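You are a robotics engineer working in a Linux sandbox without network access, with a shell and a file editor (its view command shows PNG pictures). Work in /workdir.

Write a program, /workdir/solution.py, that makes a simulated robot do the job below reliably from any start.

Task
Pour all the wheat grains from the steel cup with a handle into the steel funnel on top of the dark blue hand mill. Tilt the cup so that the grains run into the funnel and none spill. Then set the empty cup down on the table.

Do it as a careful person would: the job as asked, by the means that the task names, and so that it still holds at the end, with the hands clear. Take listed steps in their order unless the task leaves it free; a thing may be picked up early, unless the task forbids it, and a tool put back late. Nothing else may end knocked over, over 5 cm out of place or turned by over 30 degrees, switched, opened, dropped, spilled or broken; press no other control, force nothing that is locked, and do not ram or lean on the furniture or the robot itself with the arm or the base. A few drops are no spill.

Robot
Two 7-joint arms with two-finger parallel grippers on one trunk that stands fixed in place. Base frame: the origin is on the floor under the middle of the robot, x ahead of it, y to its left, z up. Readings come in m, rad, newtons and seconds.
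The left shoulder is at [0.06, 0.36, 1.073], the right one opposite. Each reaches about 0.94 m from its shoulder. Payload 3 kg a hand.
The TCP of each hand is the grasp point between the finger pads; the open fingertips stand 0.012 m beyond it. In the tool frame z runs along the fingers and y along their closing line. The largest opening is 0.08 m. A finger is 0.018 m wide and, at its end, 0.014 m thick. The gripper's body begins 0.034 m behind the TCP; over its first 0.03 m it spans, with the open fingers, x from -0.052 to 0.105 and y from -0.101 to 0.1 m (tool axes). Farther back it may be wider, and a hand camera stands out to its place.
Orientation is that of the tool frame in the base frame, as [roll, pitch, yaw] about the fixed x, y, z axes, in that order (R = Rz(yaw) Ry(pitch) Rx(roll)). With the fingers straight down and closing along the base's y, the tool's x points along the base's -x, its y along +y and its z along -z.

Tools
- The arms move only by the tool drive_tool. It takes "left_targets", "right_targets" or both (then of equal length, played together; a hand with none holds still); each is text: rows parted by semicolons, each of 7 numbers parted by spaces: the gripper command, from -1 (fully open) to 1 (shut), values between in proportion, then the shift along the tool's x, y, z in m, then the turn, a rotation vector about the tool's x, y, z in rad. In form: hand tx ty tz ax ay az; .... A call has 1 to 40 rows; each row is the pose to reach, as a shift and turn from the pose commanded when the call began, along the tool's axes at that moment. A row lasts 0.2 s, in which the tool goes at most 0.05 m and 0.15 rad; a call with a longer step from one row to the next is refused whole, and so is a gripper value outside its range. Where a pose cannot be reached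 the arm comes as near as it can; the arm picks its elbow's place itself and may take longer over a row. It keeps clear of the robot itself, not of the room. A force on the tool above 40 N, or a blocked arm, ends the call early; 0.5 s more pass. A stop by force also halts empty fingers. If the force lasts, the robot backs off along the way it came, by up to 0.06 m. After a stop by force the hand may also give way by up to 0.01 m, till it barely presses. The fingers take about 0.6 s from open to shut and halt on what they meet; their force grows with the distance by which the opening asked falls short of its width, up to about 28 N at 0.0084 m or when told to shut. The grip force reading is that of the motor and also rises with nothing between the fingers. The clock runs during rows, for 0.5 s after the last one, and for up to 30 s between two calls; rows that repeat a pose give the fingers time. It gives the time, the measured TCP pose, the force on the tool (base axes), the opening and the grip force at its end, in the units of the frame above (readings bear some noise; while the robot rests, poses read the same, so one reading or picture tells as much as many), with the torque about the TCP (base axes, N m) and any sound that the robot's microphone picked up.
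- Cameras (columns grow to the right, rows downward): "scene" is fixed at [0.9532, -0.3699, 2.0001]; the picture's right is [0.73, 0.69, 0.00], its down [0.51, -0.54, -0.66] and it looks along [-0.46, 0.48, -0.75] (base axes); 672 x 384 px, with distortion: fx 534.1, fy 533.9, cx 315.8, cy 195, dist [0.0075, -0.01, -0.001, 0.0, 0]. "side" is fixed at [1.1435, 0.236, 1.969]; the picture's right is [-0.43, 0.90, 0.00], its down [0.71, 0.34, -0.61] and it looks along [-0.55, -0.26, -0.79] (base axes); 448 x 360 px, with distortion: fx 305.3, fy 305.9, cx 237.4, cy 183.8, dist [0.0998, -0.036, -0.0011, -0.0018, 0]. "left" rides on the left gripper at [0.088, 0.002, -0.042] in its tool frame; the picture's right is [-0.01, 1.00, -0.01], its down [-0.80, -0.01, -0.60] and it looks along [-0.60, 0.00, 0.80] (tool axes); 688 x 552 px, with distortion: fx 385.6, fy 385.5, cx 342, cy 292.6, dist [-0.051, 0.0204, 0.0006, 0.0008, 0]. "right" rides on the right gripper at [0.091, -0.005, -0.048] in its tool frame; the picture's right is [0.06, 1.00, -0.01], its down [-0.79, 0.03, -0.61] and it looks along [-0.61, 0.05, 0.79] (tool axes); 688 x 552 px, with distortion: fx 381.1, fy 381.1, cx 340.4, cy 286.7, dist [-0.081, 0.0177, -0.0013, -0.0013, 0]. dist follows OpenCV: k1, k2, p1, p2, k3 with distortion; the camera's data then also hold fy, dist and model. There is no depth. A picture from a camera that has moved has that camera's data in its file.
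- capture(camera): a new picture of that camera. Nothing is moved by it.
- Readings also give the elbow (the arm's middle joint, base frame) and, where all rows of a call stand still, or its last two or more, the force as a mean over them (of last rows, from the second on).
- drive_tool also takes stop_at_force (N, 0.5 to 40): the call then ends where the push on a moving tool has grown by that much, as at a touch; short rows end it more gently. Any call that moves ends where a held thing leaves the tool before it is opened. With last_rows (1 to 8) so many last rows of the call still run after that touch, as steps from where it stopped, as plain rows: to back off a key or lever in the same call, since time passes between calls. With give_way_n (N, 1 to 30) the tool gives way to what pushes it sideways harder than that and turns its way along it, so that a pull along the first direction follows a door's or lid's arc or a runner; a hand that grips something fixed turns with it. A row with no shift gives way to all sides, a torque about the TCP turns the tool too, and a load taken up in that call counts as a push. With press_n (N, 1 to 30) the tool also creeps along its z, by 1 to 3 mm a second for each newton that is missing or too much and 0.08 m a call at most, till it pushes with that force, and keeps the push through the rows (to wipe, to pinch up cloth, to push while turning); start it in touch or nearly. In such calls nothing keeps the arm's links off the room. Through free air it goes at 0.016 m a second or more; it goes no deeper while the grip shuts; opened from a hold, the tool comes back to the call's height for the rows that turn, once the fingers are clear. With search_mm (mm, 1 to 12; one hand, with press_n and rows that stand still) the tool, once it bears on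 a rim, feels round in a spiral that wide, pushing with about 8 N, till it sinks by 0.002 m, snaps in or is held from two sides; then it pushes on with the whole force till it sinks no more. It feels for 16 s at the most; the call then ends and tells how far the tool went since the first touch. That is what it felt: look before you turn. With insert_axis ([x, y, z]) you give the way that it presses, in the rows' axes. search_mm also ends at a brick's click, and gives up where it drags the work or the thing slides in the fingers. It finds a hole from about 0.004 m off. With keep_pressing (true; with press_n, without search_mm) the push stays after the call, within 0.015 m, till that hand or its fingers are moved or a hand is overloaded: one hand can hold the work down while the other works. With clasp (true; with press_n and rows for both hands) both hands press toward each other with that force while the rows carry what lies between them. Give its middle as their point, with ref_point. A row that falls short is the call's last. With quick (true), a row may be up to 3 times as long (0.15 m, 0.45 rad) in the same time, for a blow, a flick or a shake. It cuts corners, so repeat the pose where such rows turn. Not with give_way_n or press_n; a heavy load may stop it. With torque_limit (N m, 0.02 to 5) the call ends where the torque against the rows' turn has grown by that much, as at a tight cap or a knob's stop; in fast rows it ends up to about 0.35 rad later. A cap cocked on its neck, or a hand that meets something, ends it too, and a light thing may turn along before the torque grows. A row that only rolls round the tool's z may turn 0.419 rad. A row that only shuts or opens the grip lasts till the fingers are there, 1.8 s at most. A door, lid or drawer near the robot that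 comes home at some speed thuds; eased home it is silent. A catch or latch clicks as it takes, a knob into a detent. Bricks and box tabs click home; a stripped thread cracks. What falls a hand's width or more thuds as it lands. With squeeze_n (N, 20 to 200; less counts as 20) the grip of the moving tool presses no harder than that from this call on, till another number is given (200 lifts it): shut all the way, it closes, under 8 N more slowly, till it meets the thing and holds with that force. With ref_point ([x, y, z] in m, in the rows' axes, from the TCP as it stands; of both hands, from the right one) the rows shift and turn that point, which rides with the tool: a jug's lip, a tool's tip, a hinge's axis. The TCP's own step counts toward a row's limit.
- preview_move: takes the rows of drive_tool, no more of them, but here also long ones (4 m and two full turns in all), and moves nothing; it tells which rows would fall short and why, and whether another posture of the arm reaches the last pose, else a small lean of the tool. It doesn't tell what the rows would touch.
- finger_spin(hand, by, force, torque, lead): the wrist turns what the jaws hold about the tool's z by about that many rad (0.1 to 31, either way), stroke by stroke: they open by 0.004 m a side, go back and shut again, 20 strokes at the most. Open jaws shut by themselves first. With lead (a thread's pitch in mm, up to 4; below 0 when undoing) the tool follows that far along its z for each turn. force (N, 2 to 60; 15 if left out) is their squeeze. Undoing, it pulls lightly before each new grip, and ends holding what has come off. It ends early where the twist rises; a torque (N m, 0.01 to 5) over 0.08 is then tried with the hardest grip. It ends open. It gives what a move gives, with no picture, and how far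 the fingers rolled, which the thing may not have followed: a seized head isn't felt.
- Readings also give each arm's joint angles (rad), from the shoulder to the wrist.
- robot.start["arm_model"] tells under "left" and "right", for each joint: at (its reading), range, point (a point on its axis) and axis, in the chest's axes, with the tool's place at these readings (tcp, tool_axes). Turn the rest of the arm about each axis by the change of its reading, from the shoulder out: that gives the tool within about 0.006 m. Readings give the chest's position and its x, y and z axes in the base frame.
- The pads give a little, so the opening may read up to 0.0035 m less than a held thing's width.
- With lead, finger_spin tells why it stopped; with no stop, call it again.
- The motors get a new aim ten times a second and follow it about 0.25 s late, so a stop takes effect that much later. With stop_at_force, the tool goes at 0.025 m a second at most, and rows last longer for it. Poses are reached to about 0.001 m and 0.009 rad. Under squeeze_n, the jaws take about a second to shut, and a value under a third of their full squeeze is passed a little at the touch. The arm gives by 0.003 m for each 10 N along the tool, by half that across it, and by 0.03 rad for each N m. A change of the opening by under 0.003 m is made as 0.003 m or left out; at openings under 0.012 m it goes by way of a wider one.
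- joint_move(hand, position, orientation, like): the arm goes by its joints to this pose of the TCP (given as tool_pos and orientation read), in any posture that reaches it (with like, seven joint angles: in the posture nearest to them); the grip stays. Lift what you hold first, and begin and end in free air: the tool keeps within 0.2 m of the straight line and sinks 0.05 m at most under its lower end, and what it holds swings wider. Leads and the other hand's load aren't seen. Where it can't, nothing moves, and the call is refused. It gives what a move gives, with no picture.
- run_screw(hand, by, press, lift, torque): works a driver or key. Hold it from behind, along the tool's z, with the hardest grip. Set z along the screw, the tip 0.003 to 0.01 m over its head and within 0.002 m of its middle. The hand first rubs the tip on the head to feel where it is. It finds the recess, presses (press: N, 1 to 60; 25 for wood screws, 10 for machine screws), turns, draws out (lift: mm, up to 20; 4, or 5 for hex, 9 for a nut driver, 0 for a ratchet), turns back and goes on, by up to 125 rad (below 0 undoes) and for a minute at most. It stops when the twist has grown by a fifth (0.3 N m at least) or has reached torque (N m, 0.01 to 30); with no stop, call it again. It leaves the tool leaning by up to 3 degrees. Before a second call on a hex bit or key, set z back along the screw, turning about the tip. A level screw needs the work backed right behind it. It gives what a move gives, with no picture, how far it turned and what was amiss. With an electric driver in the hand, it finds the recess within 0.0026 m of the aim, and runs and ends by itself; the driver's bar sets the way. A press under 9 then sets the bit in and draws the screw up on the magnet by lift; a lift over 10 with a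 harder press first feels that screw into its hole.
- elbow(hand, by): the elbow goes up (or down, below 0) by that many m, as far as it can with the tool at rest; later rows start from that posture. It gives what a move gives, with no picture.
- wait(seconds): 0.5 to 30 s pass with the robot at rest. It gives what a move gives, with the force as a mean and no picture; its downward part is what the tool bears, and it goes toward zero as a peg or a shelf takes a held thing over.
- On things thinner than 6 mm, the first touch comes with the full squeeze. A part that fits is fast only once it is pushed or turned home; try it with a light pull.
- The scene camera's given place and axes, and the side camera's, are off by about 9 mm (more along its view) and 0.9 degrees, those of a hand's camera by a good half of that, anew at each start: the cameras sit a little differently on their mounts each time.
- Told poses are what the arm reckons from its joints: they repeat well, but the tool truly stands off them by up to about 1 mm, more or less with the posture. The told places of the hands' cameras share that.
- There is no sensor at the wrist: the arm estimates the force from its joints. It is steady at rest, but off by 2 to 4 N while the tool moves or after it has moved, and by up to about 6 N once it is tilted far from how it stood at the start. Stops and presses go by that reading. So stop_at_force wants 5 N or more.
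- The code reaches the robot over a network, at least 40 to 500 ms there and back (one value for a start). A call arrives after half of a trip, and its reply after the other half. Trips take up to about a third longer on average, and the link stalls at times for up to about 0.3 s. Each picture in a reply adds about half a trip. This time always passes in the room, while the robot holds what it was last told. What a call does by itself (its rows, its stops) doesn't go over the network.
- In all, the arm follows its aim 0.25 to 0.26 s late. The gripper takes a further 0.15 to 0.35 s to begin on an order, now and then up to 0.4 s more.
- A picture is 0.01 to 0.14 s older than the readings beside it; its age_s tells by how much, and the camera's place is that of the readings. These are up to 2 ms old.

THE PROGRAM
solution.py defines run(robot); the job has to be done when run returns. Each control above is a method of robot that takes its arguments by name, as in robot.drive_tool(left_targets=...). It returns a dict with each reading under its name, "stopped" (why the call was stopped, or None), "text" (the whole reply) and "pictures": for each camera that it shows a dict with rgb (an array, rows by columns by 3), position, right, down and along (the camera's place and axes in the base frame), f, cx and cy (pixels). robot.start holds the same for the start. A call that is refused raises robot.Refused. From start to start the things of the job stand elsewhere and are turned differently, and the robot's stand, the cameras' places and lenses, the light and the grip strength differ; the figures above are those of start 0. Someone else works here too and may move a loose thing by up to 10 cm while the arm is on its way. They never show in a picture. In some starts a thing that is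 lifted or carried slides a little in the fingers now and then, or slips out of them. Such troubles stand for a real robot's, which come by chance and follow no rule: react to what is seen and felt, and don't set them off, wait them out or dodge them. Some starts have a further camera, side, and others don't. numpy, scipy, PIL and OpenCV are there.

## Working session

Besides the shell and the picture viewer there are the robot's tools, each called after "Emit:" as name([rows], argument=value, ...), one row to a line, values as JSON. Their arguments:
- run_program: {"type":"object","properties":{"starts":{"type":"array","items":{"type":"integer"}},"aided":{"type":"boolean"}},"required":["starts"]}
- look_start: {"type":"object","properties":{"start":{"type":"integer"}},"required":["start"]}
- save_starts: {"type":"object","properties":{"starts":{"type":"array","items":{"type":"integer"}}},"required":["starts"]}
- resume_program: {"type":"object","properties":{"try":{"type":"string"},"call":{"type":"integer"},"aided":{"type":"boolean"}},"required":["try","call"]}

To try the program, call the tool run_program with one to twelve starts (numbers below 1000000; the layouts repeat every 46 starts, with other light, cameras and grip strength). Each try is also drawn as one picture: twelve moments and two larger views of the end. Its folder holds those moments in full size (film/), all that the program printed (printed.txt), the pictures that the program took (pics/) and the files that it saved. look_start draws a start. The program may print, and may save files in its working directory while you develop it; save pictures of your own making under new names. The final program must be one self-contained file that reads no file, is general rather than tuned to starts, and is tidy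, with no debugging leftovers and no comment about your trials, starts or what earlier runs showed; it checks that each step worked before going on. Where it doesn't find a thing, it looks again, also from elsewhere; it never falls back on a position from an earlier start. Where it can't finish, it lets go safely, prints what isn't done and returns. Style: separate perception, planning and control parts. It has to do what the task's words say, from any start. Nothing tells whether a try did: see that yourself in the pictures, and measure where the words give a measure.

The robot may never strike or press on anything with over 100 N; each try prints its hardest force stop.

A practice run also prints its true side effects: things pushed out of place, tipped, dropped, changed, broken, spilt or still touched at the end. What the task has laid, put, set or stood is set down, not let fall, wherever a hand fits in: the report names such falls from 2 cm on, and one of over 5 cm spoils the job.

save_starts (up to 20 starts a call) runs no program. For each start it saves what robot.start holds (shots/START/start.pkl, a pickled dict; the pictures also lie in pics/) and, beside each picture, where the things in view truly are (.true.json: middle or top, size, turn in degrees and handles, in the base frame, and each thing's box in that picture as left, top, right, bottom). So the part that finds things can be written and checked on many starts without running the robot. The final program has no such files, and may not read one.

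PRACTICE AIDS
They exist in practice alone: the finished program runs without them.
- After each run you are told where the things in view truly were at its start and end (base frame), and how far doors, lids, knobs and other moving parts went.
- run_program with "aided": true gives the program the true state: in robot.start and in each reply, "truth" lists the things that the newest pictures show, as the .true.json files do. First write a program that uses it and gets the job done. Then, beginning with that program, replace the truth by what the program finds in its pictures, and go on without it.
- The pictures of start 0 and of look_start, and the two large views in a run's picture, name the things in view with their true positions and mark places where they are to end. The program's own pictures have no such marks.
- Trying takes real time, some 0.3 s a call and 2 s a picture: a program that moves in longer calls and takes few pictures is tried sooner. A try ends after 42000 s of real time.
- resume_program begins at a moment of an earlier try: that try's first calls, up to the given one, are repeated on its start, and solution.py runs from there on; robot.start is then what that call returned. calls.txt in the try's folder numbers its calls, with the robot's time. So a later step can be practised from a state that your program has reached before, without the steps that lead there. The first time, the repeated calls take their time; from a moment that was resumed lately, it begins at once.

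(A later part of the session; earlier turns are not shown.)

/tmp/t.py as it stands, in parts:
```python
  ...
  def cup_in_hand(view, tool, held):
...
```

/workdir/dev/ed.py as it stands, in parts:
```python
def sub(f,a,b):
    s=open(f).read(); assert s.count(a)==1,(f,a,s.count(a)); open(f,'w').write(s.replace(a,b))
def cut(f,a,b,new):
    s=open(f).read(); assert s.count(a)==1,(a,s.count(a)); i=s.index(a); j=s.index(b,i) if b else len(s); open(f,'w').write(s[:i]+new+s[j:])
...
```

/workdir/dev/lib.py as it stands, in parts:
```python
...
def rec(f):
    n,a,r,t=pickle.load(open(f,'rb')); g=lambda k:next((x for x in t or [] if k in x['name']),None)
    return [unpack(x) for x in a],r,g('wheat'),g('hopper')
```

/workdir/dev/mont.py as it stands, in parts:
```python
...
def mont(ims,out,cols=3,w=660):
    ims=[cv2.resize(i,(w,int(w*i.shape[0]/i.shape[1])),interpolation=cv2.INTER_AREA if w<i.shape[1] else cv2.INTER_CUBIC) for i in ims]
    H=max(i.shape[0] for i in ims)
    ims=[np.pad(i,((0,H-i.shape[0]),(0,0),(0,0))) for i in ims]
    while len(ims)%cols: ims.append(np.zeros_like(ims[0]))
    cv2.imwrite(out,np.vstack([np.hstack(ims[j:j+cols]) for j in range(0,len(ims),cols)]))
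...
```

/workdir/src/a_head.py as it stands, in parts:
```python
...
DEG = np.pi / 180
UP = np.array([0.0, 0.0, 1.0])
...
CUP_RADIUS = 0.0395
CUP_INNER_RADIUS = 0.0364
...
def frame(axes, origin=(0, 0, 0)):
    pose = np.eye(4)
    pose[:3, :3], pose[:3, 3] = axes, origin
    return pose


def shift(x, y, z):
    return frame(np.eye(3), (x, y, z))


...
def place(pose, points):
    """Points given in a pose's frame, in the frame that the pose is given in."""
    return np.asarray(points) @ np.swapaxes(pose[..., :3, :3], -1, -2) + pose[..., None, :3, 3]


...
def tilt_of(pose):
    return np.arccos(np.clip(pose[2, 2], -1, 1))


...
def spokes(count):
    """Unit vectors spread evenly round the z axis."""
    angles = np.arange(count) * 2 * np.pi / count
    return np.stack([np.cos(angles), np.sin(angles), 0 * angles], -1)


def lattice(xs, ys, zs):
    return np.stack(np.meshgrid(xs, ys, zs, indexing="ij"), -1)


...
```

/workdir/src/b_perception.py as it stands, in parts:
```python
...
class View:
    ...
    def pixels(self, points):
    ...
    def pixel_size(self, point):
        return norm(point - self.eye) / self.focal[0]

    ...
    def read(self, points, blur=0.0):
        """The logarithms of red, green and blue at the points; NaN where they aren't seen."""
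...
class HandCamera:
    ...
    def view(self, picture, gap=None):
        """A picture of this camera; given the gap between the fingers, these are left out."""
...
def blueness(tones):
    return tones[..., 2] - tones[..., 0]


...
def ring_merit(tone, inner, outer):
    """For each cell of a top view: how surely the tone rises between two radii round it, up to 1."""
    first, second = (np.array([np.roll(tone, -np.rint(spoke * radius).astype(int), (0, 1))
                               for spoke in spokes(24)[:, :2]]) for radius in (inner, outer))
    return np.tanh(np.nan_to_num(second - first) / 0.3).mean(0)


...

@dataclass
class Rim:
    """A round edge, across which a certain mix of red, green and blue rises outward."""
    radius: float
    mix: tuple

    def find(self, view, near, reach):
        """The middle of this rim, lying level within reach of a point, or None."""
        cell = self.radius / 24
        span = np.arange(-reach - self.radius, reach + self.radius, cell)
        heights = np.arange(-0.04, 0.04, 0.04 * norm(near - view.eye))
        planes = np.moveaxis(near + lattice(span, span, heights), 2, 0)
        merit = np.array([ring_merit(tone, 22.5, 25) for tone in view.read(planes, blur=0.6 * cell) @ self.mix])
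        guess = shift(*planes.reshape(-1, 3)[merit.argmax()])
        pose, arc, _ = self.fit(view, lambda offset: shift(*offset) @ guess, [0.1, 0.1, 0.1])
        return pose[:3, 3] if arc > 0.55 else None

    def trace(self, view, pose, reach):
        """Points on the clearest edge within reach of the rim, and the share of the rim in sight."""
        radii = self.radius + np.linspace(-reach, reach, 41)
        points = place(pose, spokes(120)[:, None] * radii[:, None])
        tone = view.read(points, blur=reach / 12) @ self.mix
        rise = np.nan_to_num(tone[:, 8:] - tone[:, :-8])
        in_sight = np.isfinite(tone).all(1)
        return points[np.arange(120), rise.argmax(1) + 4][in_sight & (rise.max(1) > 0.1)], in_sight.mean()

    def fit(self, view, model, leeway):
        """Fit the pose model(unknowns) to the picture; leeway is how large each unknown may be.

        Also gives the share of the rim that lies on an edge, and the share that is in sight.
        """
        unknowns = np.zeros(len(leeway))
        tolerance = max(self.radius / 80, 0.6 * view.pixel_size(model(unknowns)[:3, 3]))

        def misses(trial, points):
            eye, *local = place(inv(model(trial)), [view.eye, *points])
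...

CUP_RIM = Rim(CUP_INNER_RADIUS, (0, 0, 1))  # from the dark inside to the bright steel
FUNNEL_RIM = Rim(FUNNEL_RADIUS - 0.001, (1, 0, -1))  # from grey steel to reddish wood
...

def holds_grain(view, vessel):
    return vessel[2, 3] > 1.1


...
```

```bash
cd /workdir && cat src/d_control.py; cat dev/hooks.py; cat dev/build.sh
```

```text
# --------------------------------------------------------------------------------------
# Control
# --------------------------------------------------------------------------------------

ROW_TIME = 0.2
MOST_ROWS = 40
WIDEST_GAP = 0.08
APPROACH_GAP = 0.036
ROUNDS = 10
MOST_POURS = 3


class Hand:
    """Moves one arm and its jaws, and keeps their latest readings."""

    def __init__(self, robot, name):
        self.robot, self.name = robot, name
        self.arm = Arm(robot.start, name)
        self.camera = HandCamera(robot.start, name)
        self.note(robot.start)
        self.aim, self.opening = self.pose, self.gap

    def note(self, reading):
        self.pose = tool_pose(reading, self.name)
        self.joints = np.array(reading[f"{self.name}_joint angles"])
        self.gap = reading[f"{self.name}_finger_gap"]
        self.stopped = reading["stopped"]

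    def look(self):
        picture = self.robot.capture(camera=self.name)["pictures"][self.name]
        return self.camera.view(picture, None if self.pinches() else self.gap)

    def pause(self, seconds):
        self.note(self.robot.wait(seconds=seconds))

    def pinches(self):
        return self.opening == 0 and 0.001 < self.gap < 0.009

    def drive(self, poses, speed=0.12, spin=0.5, **guard):
        """Drive straight from pose to pose, and tell whether the last one was reached."""
        steps = [self.aim]
        for pose in poses:
            distance, angle = apart(steps[-1], pose)
            steps += between(steps[-1], pose, int(max(distance / speed, angle / spin) / ROW_TIME) + 1)
        for first in range(1, len(steps), MOST_ROWS):
            batch = np.array(steps[first:first + MOST_ROWS])
            local = inv(self.aim) @ batch
            rows = np.c_[np.full(len(batch), np.clip(1 - 2 * self.opening / WIDEST_GAP, -1, 1)),
                         local[:, :3, 3], Rotation.from_matrix(local[:, :3, :3]).as_rotvec()]
            text = "; ".join(" ".join(f"{value:.5f}" for value in row) for row in rows)
            self.note(self.robot.drive_tool(**{f"{self.name}_targets": text}, **guard))
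            distance, angle = apart(self.pose, batch[-1])
            if self.stopped or distance > 0.008 or angle > 0.06:
                self.aim = self.pose
                return False
            self.aim = batch[-1]
        return True

    def move(self, poses, **pace):
        if not self.drive(poses, **pace):
            raise Trouble(f"the {self.name} hand did not get through ({self.stopped or 'out of reach'})")

    def set_jaws(self, opening):
        self.opening = opening
        self.drive([self.aim] * 3)

    def travel(self, posture, mill):
        """Go through free air to a posture."""
        if np.abs(posture - self.joints).max() < 0.05:
            return
        for refusals in range(4):
            route = next(islice(routes(self.arm, self.joints, posture, mill), 10 * refusals, None), None)
            if route is not None and all(self.swing(step) for step in route):
                return
        raise Trouble(f"the {self.name} arm found no free way")

    def swing(self, posture):
        pose = self.arm.forward(posture[None])[0][0]
        axes = Rotation.from_matrix(pose[:3, :3])
        try:
            self.note(self.robot.joint_move(hand=self.name, position=pose[:3, 3].tolist(),
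                                            orientation=axes.as_euler("xyz").tolist(), like=posture.tolist()))
        except self.robot.Refused:
            return False
        self.aim = self.pose if self.stopped else frame(axes.as_matrix(), pose[:3, 3])
        return not self.stopped


class Hold:
    """The cup in a hand, from the grip to the release."""

    def __init__(self, hand, pick, cup, mill):
        self.hand, self.pick, self.home, self.mill = hand, pick, cup, mill
        self.grip = pick.grip
        self.trail = []  # the way that the cup has come from above its home

    def cup(self):
        return self.hand.pose @ inv(self.grip.tool)

    def options(self):
        return [replace(self.pick, grip=self.grip, lifted=self.hand.joints, ease=1.0)]

    def take(self):
        """Close in on the cup, looking on the way, and pinch its wall."""
        hand = self.hand
        for stage in range(2):
            hand.move([pick_path(self.home, self.grip)[stage]], speed=0.08)
            middle = CUP_RIM.find(hand.look(), self.home[:3, 3], 0.03)
            if middle is None or norm(middle - self.home[:3, 3]) > 0.012:
                raise Trouble("the cup is no longer where it was seen")
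            self.home = frame(self.home[:3, :3], middle)
        hand.move(pick_path(self.home, self.grip)[1:3], stop_at_force=7)
        hand.set_jaws(0)
        self.check()

    def check(self):
        """Make sure that the cup is held, and see how it now sits in the fingers."""
        if not self.hand.pinches():
            raise Trouble("the cup's wall is not between the fingers")
        held = cup_in_hand(self.hand.look(), self.hand.pose, inv(self.grip.tool))
        if held is not None:
            self.grip = replace(self.grip, tool=inv(held))

    def lift(self):
        rise = table_height(self.mill) + CUP_HEIGHT + LIFT - self.cup()[2, 3]
        if rise > 0.02:
            self.hand.move([shift(0, 0, rise) @ self.hand.aim], speed=0.06)
        self.check()

    def carry(self, way):
        self.trail += [self.hand.aim, *way]
        return self.hand.drive(way)

    def pour(self):
        """Bring the cup over the funnel, tilt it stage by stage, and right it again."""
        pour = best_of(pours(self.options(), self.mill))
        if pour is None or not self.carry(pour.way):
            raise Trouble("the cup could not be brought over the funnel")
        try:
            for stage, spin in zip(np.split(TILTS, [3, 5, 7]), (0.4, 0.3, 0.12, 0.12)):
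                self.check()
                self.hand.move(pour.funnel @ self.grip.pouring(stage)[0], speed=0.05, spin=spin)
            self.hand.pause(2)
            self.check()
        finally:
            back = TILTS[TILTS < max(tilt_of(self.cup()) - 5 * DEG, DEG)][::-1]
            self.hand.move(pour.funnel @ self.grip.pouring(back)[0], speed=0.06, spin=0.4)

    def lower(self, spot):
        """Lower the cup upright onto a spot, and tell whether it came to bear on the table."""
        for height, speed in ((0.03, 0.025), (-0.012, 0.012)):
            self.check()
            if not self.hand.drive([shift(0, 0, height) @ spot @ self.grip.tool], speed=speed, stop_at_force=6):
                break
        return self.cup()[2, 3] < spot[2, 3] + 0.01

    def set_down(self, choices):
        """Stand the cup on one of the first list of spots that will do, else back the way it came."""
        for spots in choices:
            if self.cup()[2, 3] < self.home[2, 3] + 0.005:
                return
            self.lift()
            move = best_of(moves(self.options(), spots, self.mill))
            if move and self.carry(move.way) and self.lower(move.spot):
                return
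        self.lift()
        if self.trail:
            nearest = np.argmin([apart(pose, self.hand.pose)[0] for pose in self.trail])
            self.hand.move(self.trail[nearest::-1])
        if not self.lower(self.home):
            raise Trouble("no place was found to stand the cup")

    def release(self, choices):
        """Set the cup down if it is held, then open and back away along the fingers."""
        hand = self.hand
        try:
            if hand.pinches():
                self.set_down(choices)
        except Trouble:
            if hand.pinches():
                raise
        hand.set_jaws(APPROACH_GAP)
        start = hand.aim
        if start[2, 3] < self.home[2, 3] + LIFT:
            hand.drive([start @ shift(0, 0, -0.05)], speed=0.04)
            hand.drive([start @ shift(0, 0, -HOVER)])


class Job:
    def __init__(self, robot):
        self.robot = robot
        self.hands = [Hand(robot, name) for name in HANDS]
        self.mill = self.pourer = self.table = None
        self.pours = self.relays = 0

    def do(self):
        self.find_mill()
        for _ in range(ROUNDS):
            cup, view = self.find_cup()
            if self.pours and not holds_grain(view, cup):
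                return self.check_funnel()
            if self.pours == MOST_POURS:
                raise Trouble("some grains stay in the cup")
            try:
                self.handle(cup)
            except Trouble as trouble:
                if any(hand.pinches() for hand in self.hands):
                    raise
                print(f"Looking again, because {trouble}.")
        raise Trouble("the cup was not seen empty")

    def rest(self, but=None, glance=0.0):
        for hand in self.hands:
            if hand is not but and not hand.pinches():
                hand.travel(rest_posture(hand.arm, glance), self.mill)

    def overviews(self):
        """Pictures from the resting hands, turned another way each time, and from the fixed cameras."""
        for glance in np.array([0, 25, -25]) * DEG:
            self.rest(glance=glance)
            fixed = [View(self.robot.capture(camera=name)["pictures"][name])
                     for name in self.robot.start["pictures"] if glance and name not in HANDS]
            yield [hand.look() for hand in self.hands] + fixed

    def close_looks(self, hand, target, distance):
        """Pictures of a point from above, each from another side."""
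        self.rest(but=hand)
        for posture in islice(viewpoints(hand.arm, hand.joints, hand.camera.mount, target, distance, self.mill), 3):
            hand.travel(posture, self.mill)
            yield hand.look()

    def find_mill(self):
        pictures = self.robot.start["pictures"]
        first = ([hand.camera.view(pictures[hand.name], hand.gap) for hand in self.hands]
                 + [View(picture) for name, picture in pictures.items() if name not in HANDS])
        for views in chain([first], self.overviews()):
            guess = locate_mill(views)
            if guess is None:
                continue
            self.mill = mill_pose(views[:2], guess)
            self.pourer = min(self.hands, key=lambda hand: norm(hand.arm.shoulder - guess))
            for view in self.close_looks(self.pourer, guess, 0.28):
                top = FUNNEL_RIM.find(view, guess, 0.08)
                if top is not None:
                    self.mill = mill_pose(views[:2], top)
                    return
        raise Trouble("the mill's funnel was not found")

    def find_cup(self):
        """The standing cup's pose, and a close picture of it."""
        for views in self.overviews():
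            self.table = bare_table(views[1 - self.hands.index(self.pourer)], self.mill)
            for guess in locate_cups(views, table_height(self.mill)):
                hand = min(self.hands, key=lambda hand: norm(hand.arm.shoulder - guess))
                for view in self.close_looks(hand, guess, 0.25):
                    middle = CUP_RIM.find(view, guess, 0.12)
                    cup = None if middle is None else cup_pose(view, middle)
                    if cup is not None:
                        return cup, view
        raise Trouble("the cup was not found standing on the table")

    def handle(self, cup):
        """Take the cup once: to pour it, or to stand it where it can be poured from."""
        arms = [hand.arm for hand in self.hands]
        pick = plan(arms, self.pourer.arm, cup, self.mill, self.table, 0.2 + 0.4 * self.relays)
        if pick is None:
            raise Trouble("neither hand can get at the cup")
        hand = self.hands[arms.index(pick.arm)]
        self.rest(but=hand)
        hand.set_jaws(APPROACH_GAP)
        hand.travel(pick.ready, self.mill)
        hold, wanted = Hold(hand, pick, cup, self.mill), []
        try:
            hold.take()
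            hold.lift()
            if not hold.grip.firm():
                raise Trouble("the cup has slid to the fingertips")
            if pick.spot is None:
                hold.pour()
                self.pours += 1
            else:
                wanted = [[pick.spot]]
                self.relays += 1
        finally:
            others = islice(free_spots([hand.arm], cup, self.mill, self.table), 3)
            hold.release(chain(wanted, [[hold.home]], others))

    def check_funnel(self):
        if not any(holds_grain(view, self.mill) for view in self.close_looks(self.pourer, self.mill[:3, 3], 0.28)):
            raise Trouble("no grain is to be seen in the funnel")


def run(robot):
    job = Job(robot)
    try:
        job.do()
        print("The wheat is in the funnel and the empty cup stands on the table.")
    except (Trouble, robot.Refused) as trouble:
        print(f"Not done: {trouble}. The cup has {'' if job.pours else 'not '}been poured.")
    try:
        job.rest()
    except Trouble as trouble:
        print(f"The hands are not back at rest: {trouble}.")


# ---- dev hooks
import pickle as _pk, time as _time, functools as _ft, os as _os
_LOG=open('log.txt','w'); _S={'truth':None,'n':0,'t':0}
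np.set_printoptions(precision=3,suppress=True,linewidth=200)
def _log(*a): print('%6.1f'%_S['t'],*a,file=_LOG,flush=True)
def _pack(a):
    if isinstance(a,View):
        d=dict(a.__dict__); d['rgb']=cv2.imencode('.png',a.rgb.astype(np.uint8))[1]; d['hidden']=cv2.imencode('.png',a.hidden)[1]; return ('view',d)
    if isinstance(a,Rim): return 'CUP' if a.radius<0.05 else 'FUNNEL'
    if isinstance(a,list): return [_pack(x) for x in a]
    return a
def _tr(k):
    t=[t for t in _S['truth'] or [] if k in t['name']]; return t[0] if t else None
def _rec(name,f):
    def g(*a):
        r=f(*a); _S['n']+=1; _os.makedirs('rec',exist_ok=True)
        _pk.dump((name,[_pack(x) for x in a],None if name=='bare_table' else r,_S['truth']),open('rec/%03d_%s.pkl'%(_S['n'],name),'wb'))
        c=_tr('wheat'); h=_tr('hopper'); note=''
        if r is None: note='NONE'
        elif name=='find':
            note=str(r)
            if a[0].radius>0.05 and h: note+=' funnel err %s'%((r-[*h['centre'][:2],h['foot_top_z'][1]])*1000).round(1)
            elif a[0].radius<0.05 and c:
                y=c['yaw']*DEG; note+=' cup err %s'%((r-[c['centre'][0]-0.0235*np.cos(y),c['centre'][1]-0.0235*np.sin(y),c['foot_top_z'][1]])*1000).round(1)
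        elif name=='cup_pose': note='yaw %.0f true %s'%(bearing(r[:3,0])/DEG,c and c['yaw'])
        elif name=='cup_in_hand': note='tilt %.1f true %s err %s rot %s pos %s'%(tilt_of(a[1]@r)/DEG,c and c['tilt'],c and ((place(a[1]@r,[[0.0235,0,-0.0425]])[0]-c['centre'])*1000).round(),(Rotation.from_matrix(r[:3,:3]@a[2][:3,:3].T).as_rotvec()/DEG).round(1),(inv(r)[:3,3]*1000).round(1))
        elif name=='holds_grain': note=str(r)
        _log('SEE',_S['n'],name,note); return r
    return g
Rim.find=_rec('find',Rim.find)
for _n in ('cup_pose','cup_in_hand','holds_grain','locate_cups','bare_table'): globals()[_n]=_rec(_n,globals()[_n])
_plan=plan
def plan(*a):
    p=_plan(*a); _S['mill']=a[3]
    _log('PLAN',p and '%s ease %.2f cost %.2f side %d pitch %d ang %d spot %s'%(p.arm.name,p.ease,p.cost,p.grip.side,round(np.arcsin(-p.grip.tool[2,2])/DEG),round(-p.grip.side*bearing(p.grip.tool[:3,3])/DEG)%360,None if p.spot is None else p.spot[:3,3]))
    return p
class _Spy:
    def __init__(s,r): s._r=r; s.start=r.start; s.Refused=r.Refused
    def __getattr__(s,n):
        f=getattr(s._r,n)
        def g(**k):
            try: r=f(**k)
            except s.Refused as e: _log('REFUSED',n,e); raise
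            if n=='capture': _S['truth']=r.get('truth'); return r
            _S['t']=r.get('time_s',_S['t'])
            h=k.get('hand') or ('left' if 'left_targets' in k else 'right')
            ex={a:b for a,b in r.items() if not a.startswith(('left_','right_','chest')) and a not in('text','truth','pictures','time_s') and 'allow' not in a and b}
            _log(n[:5],h[0],np.array(r[h+'_tool_pos']),'q',np.round(r[h+'_joint angles'],2),'dq %.2f'%np.abs(np.subtract(k['like'],r[h+'_joint angles'])).max() if 'like' in k else '','room %.3f'%Arm(s.start,h).room(np.array([r[h+'_joint angles']]),_S['mill'])[0] if 'mill' in _S else '','gap',r[h+'_finger_gap'],'F',np.round(r[h+'_contact_force']),ex or '')
            return r
        return g
_run=run
def run(robot): _run(_Spy(robot))
#!/bin/bash
cd /workdir; cat src/[a-d]_*.py > solution.py; [ "$1" = final ] || cat dev/hooks.py >> solution.py; python3 -m py_compile solution.py && wc -l solution.py
```

```bash
cd /workdir && cat /tmp/t.py; echo ------; cat dev/t_hand.py; echo ------; cat dev/t_eval.py; echo -----; cat dev/ed.py; echo ----; cat dev/digest.py; echo ----; cat dev/show.py; echo; cat dev/lib.py
```

```text
import sys; sys.path.insert(0,'/workdir/dev')
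from t_hand import *
HS=[H for H in holds(['012']) if H[0][0]!='012_start33:008']
def make(pw,ow,sc,lean=3,count=700,ys=0.001):
  def cup_in_hand(view, tool, held):
    leeway = np.array([0.005, ys, 0.008, lean * DEG, 9 * DEG])
    rng = np.random.default_rng(0)
    mean, spread = np.zeros(5), np.diag(leeway ** 2)
    tangent = np.cross(held[:3, 2], [0, 1, 0])
    for step in np.geomspace(0.0015, 0.0006, 6):
        slides = rng.multivariate_normal(mean, spread, count)
        poses = np.tile(np.eye(4), (count, 1, 1))
        poses[:, :3, 3] = slides[:, :3]
        poses[:, :3, :3] = Rotation.from_rotvec(slides[:, 3:] @ [tangent, [0, 1, 0]]).as_matrix()
        radii = np.add.outer([CUP_INNER_RADIUS, CUP_RADIUS], [-step, step]).ravel()
        tones = view.read(place(tool @ poses @ held, (radii[:, None, None] * spokes(60)).reshape(-1, 3)), blur=step / 2).reshape(count, 4, 60, 3)
        inner = np.tanh((tones[:, 1, :, 2] - tones[:, 0, :, 2]) / sc)
        outer = np.tanh(np.abs(tones[:, 3] - tones[:, 2]).max(-1) / sc)
        edges = inner + ow * outer
        merit = np.nan_to_num(edges, nan=0.8).mean(1) - pw * norm(slides / leeway, axis=1)
        best = np.argsort(-merit)[:count//20]
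        mean, spread = slides[best[:5]].mean(0), 1.5 * np.cov(slides[best].T)
    Q.append(np.nanmean(edges[best[0]]))
    return poses[best[0]] @ held
  return cup_in_hand
for args in eval(sys.argv[1]):
    Q=[]; print(args); evaluate(HS,make(*args),len(sys.argv)>2); print(np.percentile(Q,[0,2,10,50])*100)
------
from lib import *
np.set_printoptions(precision=1,suppress=True,linewidth=200)
def holds(runs):
    for d in sorted(sum((glob.glob(f'/workdir/runs/{r}*') for r in runs),[])):
        H=[]
        for f in sorted(glob.glob(d+'/rec/*'))+['end']:
            if 'in_hand' in f:
                a,r,c,h=rec(f)
                if int(d.split('/')[-1][:3])<=12:
                    dv=a[1][:3,:3]@[-0.002,0,-0.0003]; a[0].pose[:3,3]+=dv; a[0].eye=a[0].pose[:3,3]
                if c: H.append((d.split('/')[-1]+':'+f.split('/')[-1][:3],a,c))
            elif H: yield H; H=[]
def evaluate(HS,fn,verbose=True):
    E=[]; none=0; t0=time.time()
    for H in HS:
        held=H[0][1][2]; line=''
        for k,(tag,a,c) in enumerate(H):
            n=fn(a[0],a[1],held)
            if n is None: none+=1; line+=' NONE#'+tag[-2:]; continue
            held=n; e=tilt_of(a[1]@n)/DEG-c['tilt']; ce=(place(a[1]@n,[[0.0235,0,-0.0425]])[0]-c['centre'])*1000
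            E.append((abs(e),norm(ce))); line+=' %d'%round(-inv(n)[2,3]*1000)+('(%+d°#%s)'%(e,tag[-2:]) if abs(e)>3 else '')
        if verbose: print(H[0][0],line)
    print('none',none,'tilt',np.percentile(np.array(E)[:,0],[50,90,98,100]),'centre',np.percentile(np.array(E)[:,1],[50,90,98,100]),'%.2fs each'%((time.time()-t0)/(len(E)+none)))
if __name__=='__main__': evaluate(holds(sys.argv[1:]),cup_in_hand)
------
from lib import *
np.set_printoptions(precision=1,suppress=True,linewidth=200)
what=sys.argv[1]
for f in sorted(sum((glob.glob(f'/workdir/runs/{r}*/rec/*_{"find" if what in("funnel","cup") else what}.pkl') for r in sys.argv[2:]),[])):
    a,r,c,h=rec(f); tag=f.split('/')[3]+':'+f.split('/')[-1][:3]
    if what=='funnel' and a[0].radius>0.05 and h:
        n=a[0].find(*a[1:]); print(tag,None if n is None else (n-[*h['centre'][:2],h['foot_top_z'][1]])*1000)
    if what=='cup' and a[0].radius<0.05 and c:
        n=a[0].find(*a[1:]); print(tag,'dist %.2f'%norm(a[1].eye-a[2]),None if n is None else (n-cup_true(c)[:3,3])*1000)
    if what=='cup_in_hand' and c:
        n=cup_in_hand(*a)
        print(tag,'true tilt',c['tilt'],None if n is None else 'tilt err %.1f centre err %s tool in cup %s'%(tilt_of(a[1]@n)/DEG-c['tilt'],(place(a[1]@n,[[0.0235,0,-0.0425]])[0]-c['centre'])*1000,inv(n)[:3,3]*1000))
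-----
def sub(f,a,b):
    s=open(f).read(); assert s.count(a)==1,(f,a,s.count(a)); open(f,'w').write(s.replace(a,b))
def cut(f,a,b,new):
    s=open(f).read(); assert s.count(a)==1,(a,s.count(a)); i=s.index(a); j=s.index(b,i) if b else len(s); open(f,'w').write(s[:i]+new+s[j:])
A,B,C,D=['/workdir/src/'+n+'.py' for n in ('a_head','b_perception','c_plan','d_control')]
----
import sys,glob,re,numpy as np
for d in sorted(sum((glob.glob(f'/workdir/runs/{r}_start*') for r in sys.argv[1:]),[]),key=lambda d:(d.split('/')[-1][:3],int(d.split('start')[-1]))):
    print('==',d.split('/')[-1],open(d+'/printed.txt').read().replace('The wheat is in the funnel and the empty cup stands on the table.','OK').replace('\n',' '),end='')
    gap=0; room=9; last=None
    for l in open(d+'/log.txt'):
        m=re.search(r'gap ([\d.]+)',l); gap=float(m.group(1)) if m else gap
        m=re.search(r'room (-?[\d.]+)',l); room=min(room,float(m.group(1))) if m else room
        if 'funnel err' in l: print(' F'+l.split('funnel err')[1].strip(),end='')
        if 'find NONE' in l: print(' find:NONE#'+l.split()[2],end='')
        if 'cup_pose' in l:
            m=re.search(r'yaw (\S+) true (\S+)',l)
            if not m: print(' yaw:NONE#'+l.split()[2],end='')
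            elif m.group(2)!='None':
                e=(float(m.group(1))-float(m.group(2))+180)%360-180
                if abs(e)>2: print(' yawerr %d#%s'%(e,l.split()[2]),end='')
        if 'PLAN' in l: print('\n  ',l[12:].strip().replace('spot None','POUR'),'::',end=''); last=None
        if 'cup_in_hand' in l:
            m=re.search(r'tilt (\S+) true (\S+).*pos \[(.*)\]',l)
            if gap!=last: print(' g%.1f'%(gap*1000),end=''); last=gap
            if not m: print(' NONE#'+l.split()[2],end='')
            else:
                e=0 if m.group(2)=='None' else float(m.group(1))-float(m.group(2))
                print(' %d%s'%(-float(m.group(3).split()[2]),'(%+d°#%s)'%(e,l.split()[2]) if abs(e)>3 else ''),end='')
        if 'REFUSED' in l: print(' REFUSED',l[20:110].strip(),end='')
        if "'stopped'" in l and 'as much as was asked' not in l: print(' STOP',l.split("'stopped':")[1][:90],end='')
        if 'sound' in l: print(' SOUND',l.split("sound")[1][:50].strip(),end='')
    print('\n   min room',room)
----
from lib import *
ims=[]
for spec in sys.argv[3:]:
    run,ns=spec.split(':')
    for n in ns.split(','):
        f=glob.glob(f'/workdir/runs/{run}/rec/{int(n):03d}_*')[0]; a,r,c,h=rec(f)
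        v=next(x for x in a if isinstance(x,View)); im=((bgr(v)/255)**0.7*255).astype(np.uint8)
        if r is not None and 'find' in f: dots(im,v,r+spokes(24)*a[0].radius,(0,255,0),r=2)
        if r is not None and 'in_hand' in f:
            dots(im,v,place(a[1]@r,spokes(48)*CUP_RIM.radius),(0,255,0),r=2); dots(im,v,place(a[1]@r,spokes(24)*0.031-0.08*UP),(0,255,255),r=2)
        cv2.drawContours(im,cv2.findContours(v.hidden,cv2.RETR_LIST,cv2.CHAIN_APPROX_NONE)[0],-1,(255,0,255),1)
        cv2.putText(im,f'{run} {n}',(5,28),0,0.9,(0,255,255),2); ims.append(im)
mont(ims,'/workdir/viz/m.png',int(sys.argv[1]),int(sys.argv[2]))

import sys,json,pickle,glob,time,os
sys.path.insert(0,'/workdir/dev')
from mont import mont
for f in sorted(glob.glob('/workdir/src/[a-d]_*.py')): exec(compile(open(f).read(),f,'exec'))
def cup_true(t):
    y=np.radians(t['yaw']); c=np.array(t['centre'])
    return shift(c[0]-0.0235*np.cos(y),c[1]-0.0235*np.sin(y),t['foot_top_z'][1])@turn('z',y)
def shot(i):
    s=pickle.load(open(f'/workdir/shots/{i}/start.pkl','rb'))
    T={t['name']:t for t in json.load(open(f'/workdir/shots/{i}/pics/000_left.true.json'))['things']}
    h=T["grain mill's hopper"]
    return s,cup_true(T['cup of wheat']),shift(*h['centre'][:2],h['foot_top_z'][1])@turn('z',h['yaw']*DEG)

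def start_views(s):
    return {n:(HandCamera(s,n).view(p,0.08) if n in HANDS else View(p)) for n,p in s['pictures'].items()}
def bgr(v): return np.ascontiguousarray(v.rgb[:,:,::-1].astype(np.uint8))
def dots(im,v,P,col,k=1,r=1):
    for u in v.pixels(np.asarray(P).reshape(-1,3)): cv2.circle(im,(int((u[0]+.5)*k),int((u[1]+.5)*k)),r,col,-1)
def loadpic(png):
    c=json.load(open(png[:-4]+'.json')); c['rgb']=cv2.imread(png)[:,:,::-1].copy(); return c
def unpack(a):
    if isinstance(a,tuple) and isinstance(a[0],str) and a[0]=='view':
        v=View.__new__(View); v.__dict__.update(a[1]); v.rgb=cv2.imdecode(v.rgb,1).astype(np.float32); v.hidden=cv2.imdecode(v.hidden,0); return v
    if isinstance(a,str): return {'CUP':CUP_RIM,'FUNNEL':FUNNEL_RIM}[a]
    if isinstance(a,list): return [unpack(x) for x in a]
    return a
def rec(f):
    n,a,r,t=pickle.load(open(f,'rb')); g=lambda k:next((x for x in t or [] if k in x['name']),None)
    return [unpack(x) for x in a],r,g('wheat'),g('hopper')
```

```bash
cd /workdir/dev && cat > /tmp/e.py <<'EOF'
from ed import *
cut(B,'@dataclass\nclass Rim:','CUP_RIM = Rim','''@dataclass
class Rim:
    """A level round edge, across which a certain mix of red, green and blue rises outward."""
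    radius: float
    mix: tuple

    def find(self, view, near, reach):
        """The middle of this rim, within reach of a point, or None."""
        cell = self.radius / 24
        span = np.arange(-reach - self.radius, reach + self.radius, cell)
        heights = np.arange(-0.04, 0.04, 0.04 * norm(near - view.eye))
        planes = np.moveaxis(near + lattice(span, span, heights), 2, 0)
        merit = np.array([ring_merit(tone, 22.5, 25) for tone in view.read(planes, blur=0.6 * cell) @ self.mix])
        middle = guess = planes.reshape(-1, 3)[merit.argmax()]
        tolerance = max(self.radius / 80, 0.6 * view.pixel_size(guess))

        def misses(trial, points):
            eye, rays = view.eye - trial, points - view.eye
            return (norm(eye[:2] - rays[:, :2] * eye[2] / rays[:, 2:], axis=1) - self.radius) / tolerance

        for band in self.radius * np.array([0.12, 0.06, 0.05]):
            points = self.trace(view, middle, band)
            middle = least_squares(lambda trial: np.r_[misses(trial, points), 10 * (trial - guess)],
                                   middle, loss="cauchy", x_scale=0.1).x
        return middle if np.sum(np.abs(misses(middle, points)) < 1.5) > 66 else None

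    def trace(self, view, middle, band):
        """Up to 120 points on the clearest edge in a band along the rim."""
        points = middle + spokes(120)[:, None] * (self.radius + np.linspace(-band, band, 41))[:, None]
        tone = view.read(points, blur=band / 12) @ self.mix
        rise = np.nan_to_num(tone[:, 8:] - tone[:, :-8])
        return points[np.arange(120), rise.argmax(1) + 4][np.isfinite(tone).all(1) & (rise.max(1) > 0.1)]


''')
cut(B,'def cup_in_hand','def holds_grain','''def cup_in_hand(view, tool, held):
    """The cup's pose in the tool's frame, where it may have slid from held; None if it isn't seen.

    Slides and swings are drawn at random, ever closer round those that lay both edges of
    the rim on edges in the picture.
    """
    leeway = np.array([0.005, 0.001, 0.008, 3 * DEG, 9 * DEG])
    hinges = [np.cross(held[:3, 2], [0, 1, 0]), [0, 1, 0]]
    mean, spread = np.zeros(5), np.diag(leeway ** 2)
    dice = np.random.default_rng(0)
    for step in np.geomspace(0.0015, 0.0006, 6):
        slides = dice.multivariate_normal(mean, spread, 700)
        poses = frame(Rotation.from_rotvec(slides[:, 3:] @ hinges).as_matrix(), slides[:, :3]) @ held
        rings = np.add.outer([CUP_INNER_RADIUS, CUP_RADIUS], [-step, step]).reshape(4, 1, 1, 1) * spokes(60)
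        tones = view.read(place(tool @ poses, rings), blur=step / 2)
        inner, outer = (tones[1] - tones[0])[..., 2], np.abs(tones[3] - tones[2]).max(-1)
        edges = np.tanh(inner / 0.4) + 0.6 * np.tanh(outer / 0.4)
        ranks = np.argsort(0.05 * norm(slides / leeway, axis=1) - np.nan_to_num(edges, nan=0.8).mean(1))
        mean, spread = slides[ranks[:5]].mean(0), 1.5 * np.cov(slides[ranks[:35]].T)
    in_sight = edges[ranks[0]][np.isfinite(edges[ranks[0]])]
    return poses[ranks[0]] if len(in_sight) > 9 and in_sight.mean() > 0.9 else None


''')
sub(A,'''    pose = np.eye(4)
    pose[:3, :3], pose[:3, 3] = axes, origin
    return pose''','''    pose = np.zeros(np.shape(axes)[:-2] + (4, 4))
    pose[..., :3, :3], pose[..., :3, 3], pose[..., 3, 3] = axes, origin, 1
    return pose''')
EOF
PYTHONPATH=. python3 /tmp/e.py && python3 t_hand.py 012 | tail -32 && python3 t_eval.py funnel 012 && python3 t_eval.py cup 012 | awk '{print}' | head -120
```

```text
012_start0:008  22 23 23 17 16(+3°#12)
012_start0:019  17 8 8 8 8 9 8 8 7 7
012_start10:008  13 13 13 12 12
012_start10:019  13 12 13 12 13 12 13 12 12 12
012_start11:008  22 22 22 20 21 20 20 21 20 20
012_start20:008  29 29 30 30 30
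012_start20:019  17 16 16 16 16 16 16 15 14 15
012_start22:008  16 16 16 17 17 17 17 17 16 16
012_start24:008  29 28 28 29 29
012_start24:019  17 17 16 16 16 17 17 16 16 17
012_start29:008  21 20 20 20 21
012_start29:019  18 17 17 17 16 15 15 16 16 16
012_start3:008  23 14 14 14 14
012_start3:021  17 2 3 2 2 2 2 2 -2 -2
012_start31:008  20 20 20 20 21
012_start31:019  17 16 17 17 16 17 17 17 17 17
012_start33:008  13 12 12 12 11
012_start33:019  22 22 22 22 22
012_start33:030  17 8 8 9 8 9 8 8
012_start4:008  20 19 19 20 20
012_start4:019  17 17 17 17 17 17 16 17 17 17
012_start5:008  21 22 22 22 21
012_start5:019  16 16 17 17 17 15 14 14 14 14
none 0 tilt [0.6 1.6 2.4 3.5] centre [ 2.   3.7 44.1 45.4] 0.12s each
012_start0:001 [ 1.6 -0.7  0.6]
012_start10:001 [ 6.3 -1.3  1. ]
012_start11:001 [-1.6  0.6  3. ]
012_start20:001 [ 1.4  1.5 -1. ]
012_start22:001 [ 4.4 -1.   1.9]
012_start24:001 [ 0.5 -0.6 -0.4]
012_start29:001 [ 1.8 -3.8  1.8]
012_start3:001 [1.9 1.1 1.2]
012_start31:001 [-0.6 -0.4  0.3]
012_start33:001 [2.5 1.8 0.8]
012_start4:001 [ 0.  -0.8  1.6]
012_start5:001 [-1.1 -1.5  1.1]
012_start0:004 dist 0.25 [1.1 3.  1.3]
012_start0:006 dist 0.23 [1.7 2.7 2. ]
012_start0:007 dist 0.12 [0.8 1.9 1.3]
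012_start0:015 dist 0.25 [ 3.8 -0.5  1.6]
012_start0:017 dist 0.24 [ 1.5 -0.3  1.5]
012_start0:018 dist 0.14 [1.8 0.3 2. ]
012_start0:031 dist 0.25 [ 3.2 -0.8  1.9]
012_start10:004 dist 0.25 [ 4.9 -1.2  2.2]
012_start10:006 dist 0.23 [3.2 0.3 0.1]
012_start10:007 dist 0.13 [ 2.6 -0.7  0.3]
012_start10:015 dist 0.25 [ 4.1 -2.1  1.7]
012_start10:017 dist 0.24 [ 5.6 -0.8  1.6]
012_start10:018 dist 0.13 [ 4.1 -1.   0.8]
012_start10:031 dist 0.25 [ 4.2 -2.6  1.5]
012_start11:004 dist 0.25 [-0.8  1.4 -0.6]
012_start11:006 dist 0.23 [ 0.2 -0.6  1.7]
012_start11:007 dist 0.13 [ 1.1 -0.4  2.5]
012_start11:020 dist 0.25 [-0.5  0.6 -0.6]
012_start20:004 dist 0.25 [ 2.2  0.7 -0.9]
012_start20:006 dist 0.25 [-2.  -0.4 -2.3]
012_start20:007 dist 0.15 [-1.6 -1.1 -1.2]
012_start20:015 dist 0.25 [ 2.3  0.3 -0.2]
012_start20:017 dist 0.24 [ 2.   0.4 -2.2]
012_start20:018 dist 0.14 [ 1.7 -0.2 -1.4]
012_start20:031 dist 0.25 [ 2.3  0.4 -0.5]
012_start22:004 dist 0.25 [-1.3  0.9  0. ]
012_start22:006 dist 0.25 [1.9 4.5 2.9]
012_start22:007 dist 0.14 [1.6 2.8 2. ]
012_start22:020 dist 0.25 [-1.4  0.4 -0.7]
012_start24:004 dist 0.25 [-0.9 -0.1 -1. ]
012_start24:006 dist 0.22 [-1.8  0.9 -1.7]
012_start24:007 dist 0.12 [-2.1  0.9 -0.4]
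012_start24:015 dist 0.25 [ 0.4  1.3 -1.2]
012_start24:017 dist 0.24 [ 2.2 -1.3 -1.3]
012_start24:018 dist 0.14 [ 2.4 -0.5  0.5]
012_start24:031 dist 0.25 [ 0.   1.2 -1.1]
012_start29:004 dist 0.25 [ 1.8 -3.8 -0.8]
012_start29:006 dist 0.24 [-2.6 -2.5  0.6]
012_start29:007 dist 0.14 [-2.  -1.5  0.4]
012_start29:015 dist 0.25 [1.7 1.1 0.8]
012_start29:017 dist 0.23 [3.2 0.1 0.4]
012_start29:018 dist 0.13 [ 2.3 -0.1  1.1]
012_start29:031 dist 0.25 [1.3 1.9 0.4]
012_start3:004 dist 0.25 [1.1 3.2 0.9]
012_start3:006 dist 0.24 [ 4.  -0.7  1.1]
012_start3:007 dist 0.13 [ 2.5 -0.4  0.8]
012_start3:015 dist 0.25 [-1.3  3.6  0.7]
012_start3:017 dist 0.25 [0.1 3.9 1.7]
012_start3:019 dist 0.23 [1.  2.1 1.2]
012_start3:020 dist 0.12 [1.3 2.5 2. ]
012_start3:033 dist 0.25 [-1.4  3.7 -0.3]
012_start31:004 dist 0.25 [-0.7 -1.2 -0.4]
012_start31:006 dist 0.22 [-0.4 -0.6 -2. ]
012_start31:007 dist 0.12 [ 1.3 -0.6  0.2]
012_start31:015 dist 0.25 [ 0.7 -0.6 -0.7]
012_start31:017 dist 0.24 [-0.4 -0.2 -0.2]
012_start31:018 dist 0.14 [0.7 0.6 1. ]
012_start31:031 dist 0.25 [ 1.   0.1 -2.2]
012_start33:004 dist 0.25 [-0.7 -3.2  0.6]
012_start33:006 dist 0.24 [ 2.7 -2.1  0.6]
012_start33:007 dist 0.14 [ 1.9 -1.4  1.1]
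012_start33:015 dist 0.25 [-2.   2.7 -0.1]
012_start33:017 dist 0.23 [-1.4  3.4 -1.1]
012_start33:018 dist 0.13 [-1.2  2.5  0. ]
012_start33:026 dist 0.25 [-1.5 -3.3 -0.3]
012_start33:028 dist 0.25 [ 3.3  1.7 -0.7]
012_start33:029 dist 0.14 [2.8 0.6 0.3]
012_start33:040 dist 0.25 None
012_start33:041 dist 0.25 None
012_start33:042 dist 0.25 None
012_start33:045 dist 0.25 None
012_start33:046 dist 0.25 None
012_start33:047 dist 0.25 None
012_start33:048 dist 0.25 None
012_start33:049 dist 0.25 None
012_start33:050 dist 0.25 None
012_start33:053 dist 0.25 None
012_start33:054 dist 0.25 None
012_start33:055 dist 0.25 None
012_start4:004 dist 0.25 [-1.   0.5 -1. ]
012_start4:006 dist 0.23 [-1.1  1.1 -1.2]
012_start4:007 dist 0.13 [-0.9  1.9  0.3]
012_start4:015 dist 0.25 [-0.  -1.3  0.3]
012_start4:017 dist 0.24 [ 0.7 -0.3  0.4]
012_start4:018 dist 0.14 [1.3 0.1 0.3]
012_start4:031 dist 0.25 [ 0.3 -1.1  0. ]
012_start5:004 dist 0.25 [-1.5 -0.4 -2.3]
012_start5:006 dist 0.23 [ 0.8  0.  -1.8]
012_start5:007 dist 0.13 [0.3 0.9 0.2]
012_start5:015 dist 0.25 [-1.1 -0.6  2.2]
012_start5:017 dist 0.24 [-0.1 -1.3  2.1]
012_start5:018 dist 0.14 [ 0.6 -0.4  2.2]
012_start5:031 dist 0.25 [-0.4  0.3  2.1]
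```

```bash
cd /workdir/dev && cat > /tmp/g.py <<'EOF'
from lib import *
ims=[]
def patch(v,pose,z=-0.08,r=0.045,n=150):
    s=np.linspace(-r,r,n); P=place(pose,lattice(s,s,[z])[:,:,0])
    px=v.pixels(P); im=cv2.remap(v.rgb,px,None,cv2.INTER_LINEAR)
    return np.ascontiguousarray((((im/255)**0.6)*255).astype(np.uint8)[:,:,::-1])
for d in sorted(glob.glob('/workdir/runs/012_*')):
    fs=sorted(glob.glob(d+'/rec/*cup_pose*'))[:2]+sorted(glob.glob(d+'/rec/*holds_grain*'))
    for f in (fs+fs)[:4]:
        a,r,c,h=rec(f)
        pose=a[1] if 'holds' in f else shift(*a[1])
        im=patch(a[0],pose); cv2.putText(im,d.split('start')[-1]+':'+f.split('/')[-1][:3],(2,12),0,0.4,(0,255,255),1); ims.append(im)
mont(ims,'/workdir/viz/m.png',8,1600)
EOF
PYTHONPATH=. python3 /tmp/g.py; cat mont.py
```

```text
import sys, cv2, numpy as np
def mont(ims,out,cols=3,w=660):
    ims=[cv2.resize(i,(w,int(w*i.shape[0]/i.shape[1])),interpolation=cv2.INTER_AREA if w<i.shape[1] else cv2.INTER_CUBIC) for i in ims]
    H=max(i.shape[0] for i in ims)
    ims=[np.pad(i,((0,H-i.shape[0]),(0,0),(0,0))) for i in ims]
    while len(ims)%cols: ims.append(np.zeros_like(ims[0]))
    cv2.imwrite(out,np.vstack([np.hstack(ims[j:j+cols]) for j in range(0,len(ims),cols)]))
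if __name__=='__main__':
    out,cols,w=sys.argv[1],int(sys.argv[2]),int(sys.argv[3])
    ims=[]
    for f in sys.argv[4:]:
        im=cv2.imread(f); cv2.putText(im,f[-32:],(5,18),0,0.55,(0,255,255),1); ims.append(im)
    mont(ims,out,cols,w)Traceback (most recent call last):
  File "/tmp/g.py", line 1, in <module>
    from lib import *
  File "/workdir/dev/lib.py", line 3, in <module>
    from mont import mont
  File "/workdir/dev/mont.py", line 1, in <module>
    import sys, cv2, numpy as np
ModuleNotFoundError: No module named 'cv2'
```

```bash
cd /workdir/dev && echo $PYTHONPATH; PYTHONPATH=$PYTHONPATH:. python3 /tmp/g.py; cat > /workdir/dev/py <<'EOF'
#!/bin/bash
PYTHONPATH=$PYTHONPATH:/workdir/dev exec python3 "$@"
EOF
chmod +x /workdir/dev/py
```

```text
(no output)
```

View /workdir/viz/m.png

```bash
cd /workdir/dev && sed -i 's/8,1600/8,190/' /tmp/g.py && ./py /tmp/g.py
```

```text
(no output)
```

View /workdir/viz/m.png

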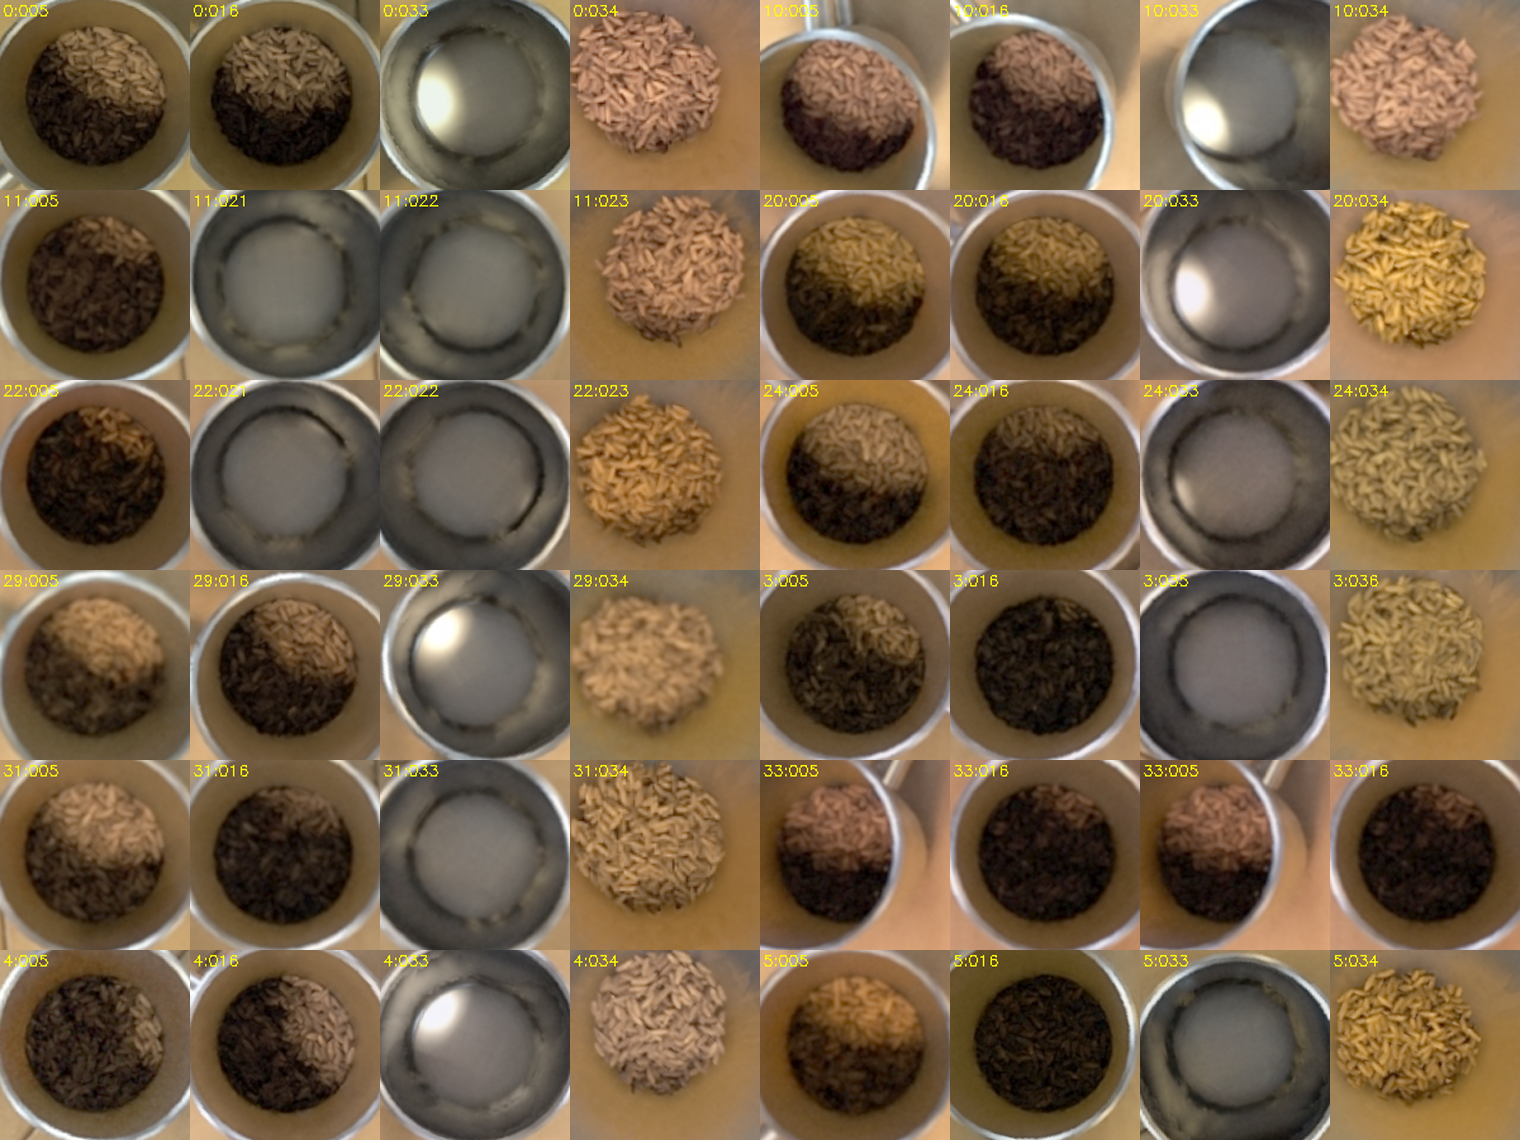

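```bash
cd /workdir/dev && cat > t_grain.py <<'EOF'
from lib import *
np.set_printoptions(precision=3,suppress=True,linewidth=200)
def cases(runs):
    for d in sorted(sum((glob.glob(f'/workdir/runs/{r}_*') for r in runs),[])):
        poured=False
        for f in sorted(glob.glob(d+'/rec/*')):
            tag=d.split('/')[-1]+':'+f.split('/')[-1][:3]
            if 'in_hand' in f and not poured:
                a,r,c,h=rec(f); poured = r is not None and tilt_of(a[1]@r)>110*DEG
            if 'cup_pose' in f:
                a,r,c,h=rec(f); yield tag,'cup empty' if poured else 'cup full',a[0],shift(*a[1])
            elif 'holds' in f:
                a,r,c,h=rec(f)
                if a[1][2,3]>1.1: yield tag,'funnel full',a[0],a[1]
            elif f.endswith('001_find.pkl'):
                a,r,c,h=rec(f)
                if r is not None: yield tag,'funnel empty',a[1],shift(*r)
def feats(view,vessel):
    floor=place(vessel,spokes(60)*np.linspace(0.004,0.022,12)[:,None,None]-0.078*UP)
    fine,coarse=view.read(floor,blur=0.0008),view.read(floor,blur=0.002)
    red=-blueness(fine)
    return np.r_[np.nanpercentile(red,[10,50,90,98]),np.nanpercentile(np.abs(fine-coarse)[...,0],[25,50,75])]
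if __name__=='__main__':
    R={}
    for tag,k,v,p in cases(sys.argv[1:]): R.setdefault(k,[]).append((tag,feats(v,p),holds_grain(v,p)))
    for k,l in R.items():
        F=np.array([x[1] for x in l]); print(k,len(l),'holds',sum(x[2] for x in l)); print('  min',F.min(0)); print('  med',np.median(F,0)); print('  max',F.max(0))
        print('  wrong',[x[0] for x in l if x[2]!=('full' in k)][:10])
EOF
./py t_grain.py 012
```

```text
funnel empty 12 holds 12
  min [0.154 0.17  0.217 0.254 0.003 0.007 0.018]
  med [0.3   0.325 0.364 0.419 0.003 0.008 0.03 ]
  max [0.389 0.422 0.449 0.497 0.004 0.01  0.049]
  wrong ['012_start0:001', '012_start10:001', '012_start11:001', '012_start20:001', '012_start22:001', '012_start24:001', '012_start29:001', '012_start3:001', '012_start31:001', '012_start33:001']
cup full 24 holds 0
  min [0.191 0.327 0.451 0.516 0.023 0.046 0.084]
  med [0.408 0.689 0.875 1.013 0.03  0.061 0.107]
  max [0.714 1.2   1.441 1.573 0.039 0.083 0.14 ]
  wrong ['012_start0:005', '012_start0:016', '012_start10:005', '012_start10:016', '012_start11:005', '012_start20:005', '012_start20:016', '012_start22:005', '012_start24:005', '012_start24:016']
cup empty 11 holds 0
  min [0.068 0.142 0.172 0.2   0.002 0.004 0.007]
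  med [0.151 0.194 0.247 0.298 0.003 0.006 0.011]
  max [0.235 0.303 0.387 0.422 0.003 0.007 0.019]
  wrong []
funnel full 11 holds 11
  min [0.669 0.727 0.812 0.921 0.019 0.036 0.063]
  med [0.924 0.988 1.096 1.168 0.029 0.059 0.102]
  max [1.25  1.394 1.577 1.716 0.035 0.071 0.122]
  wrong []
```

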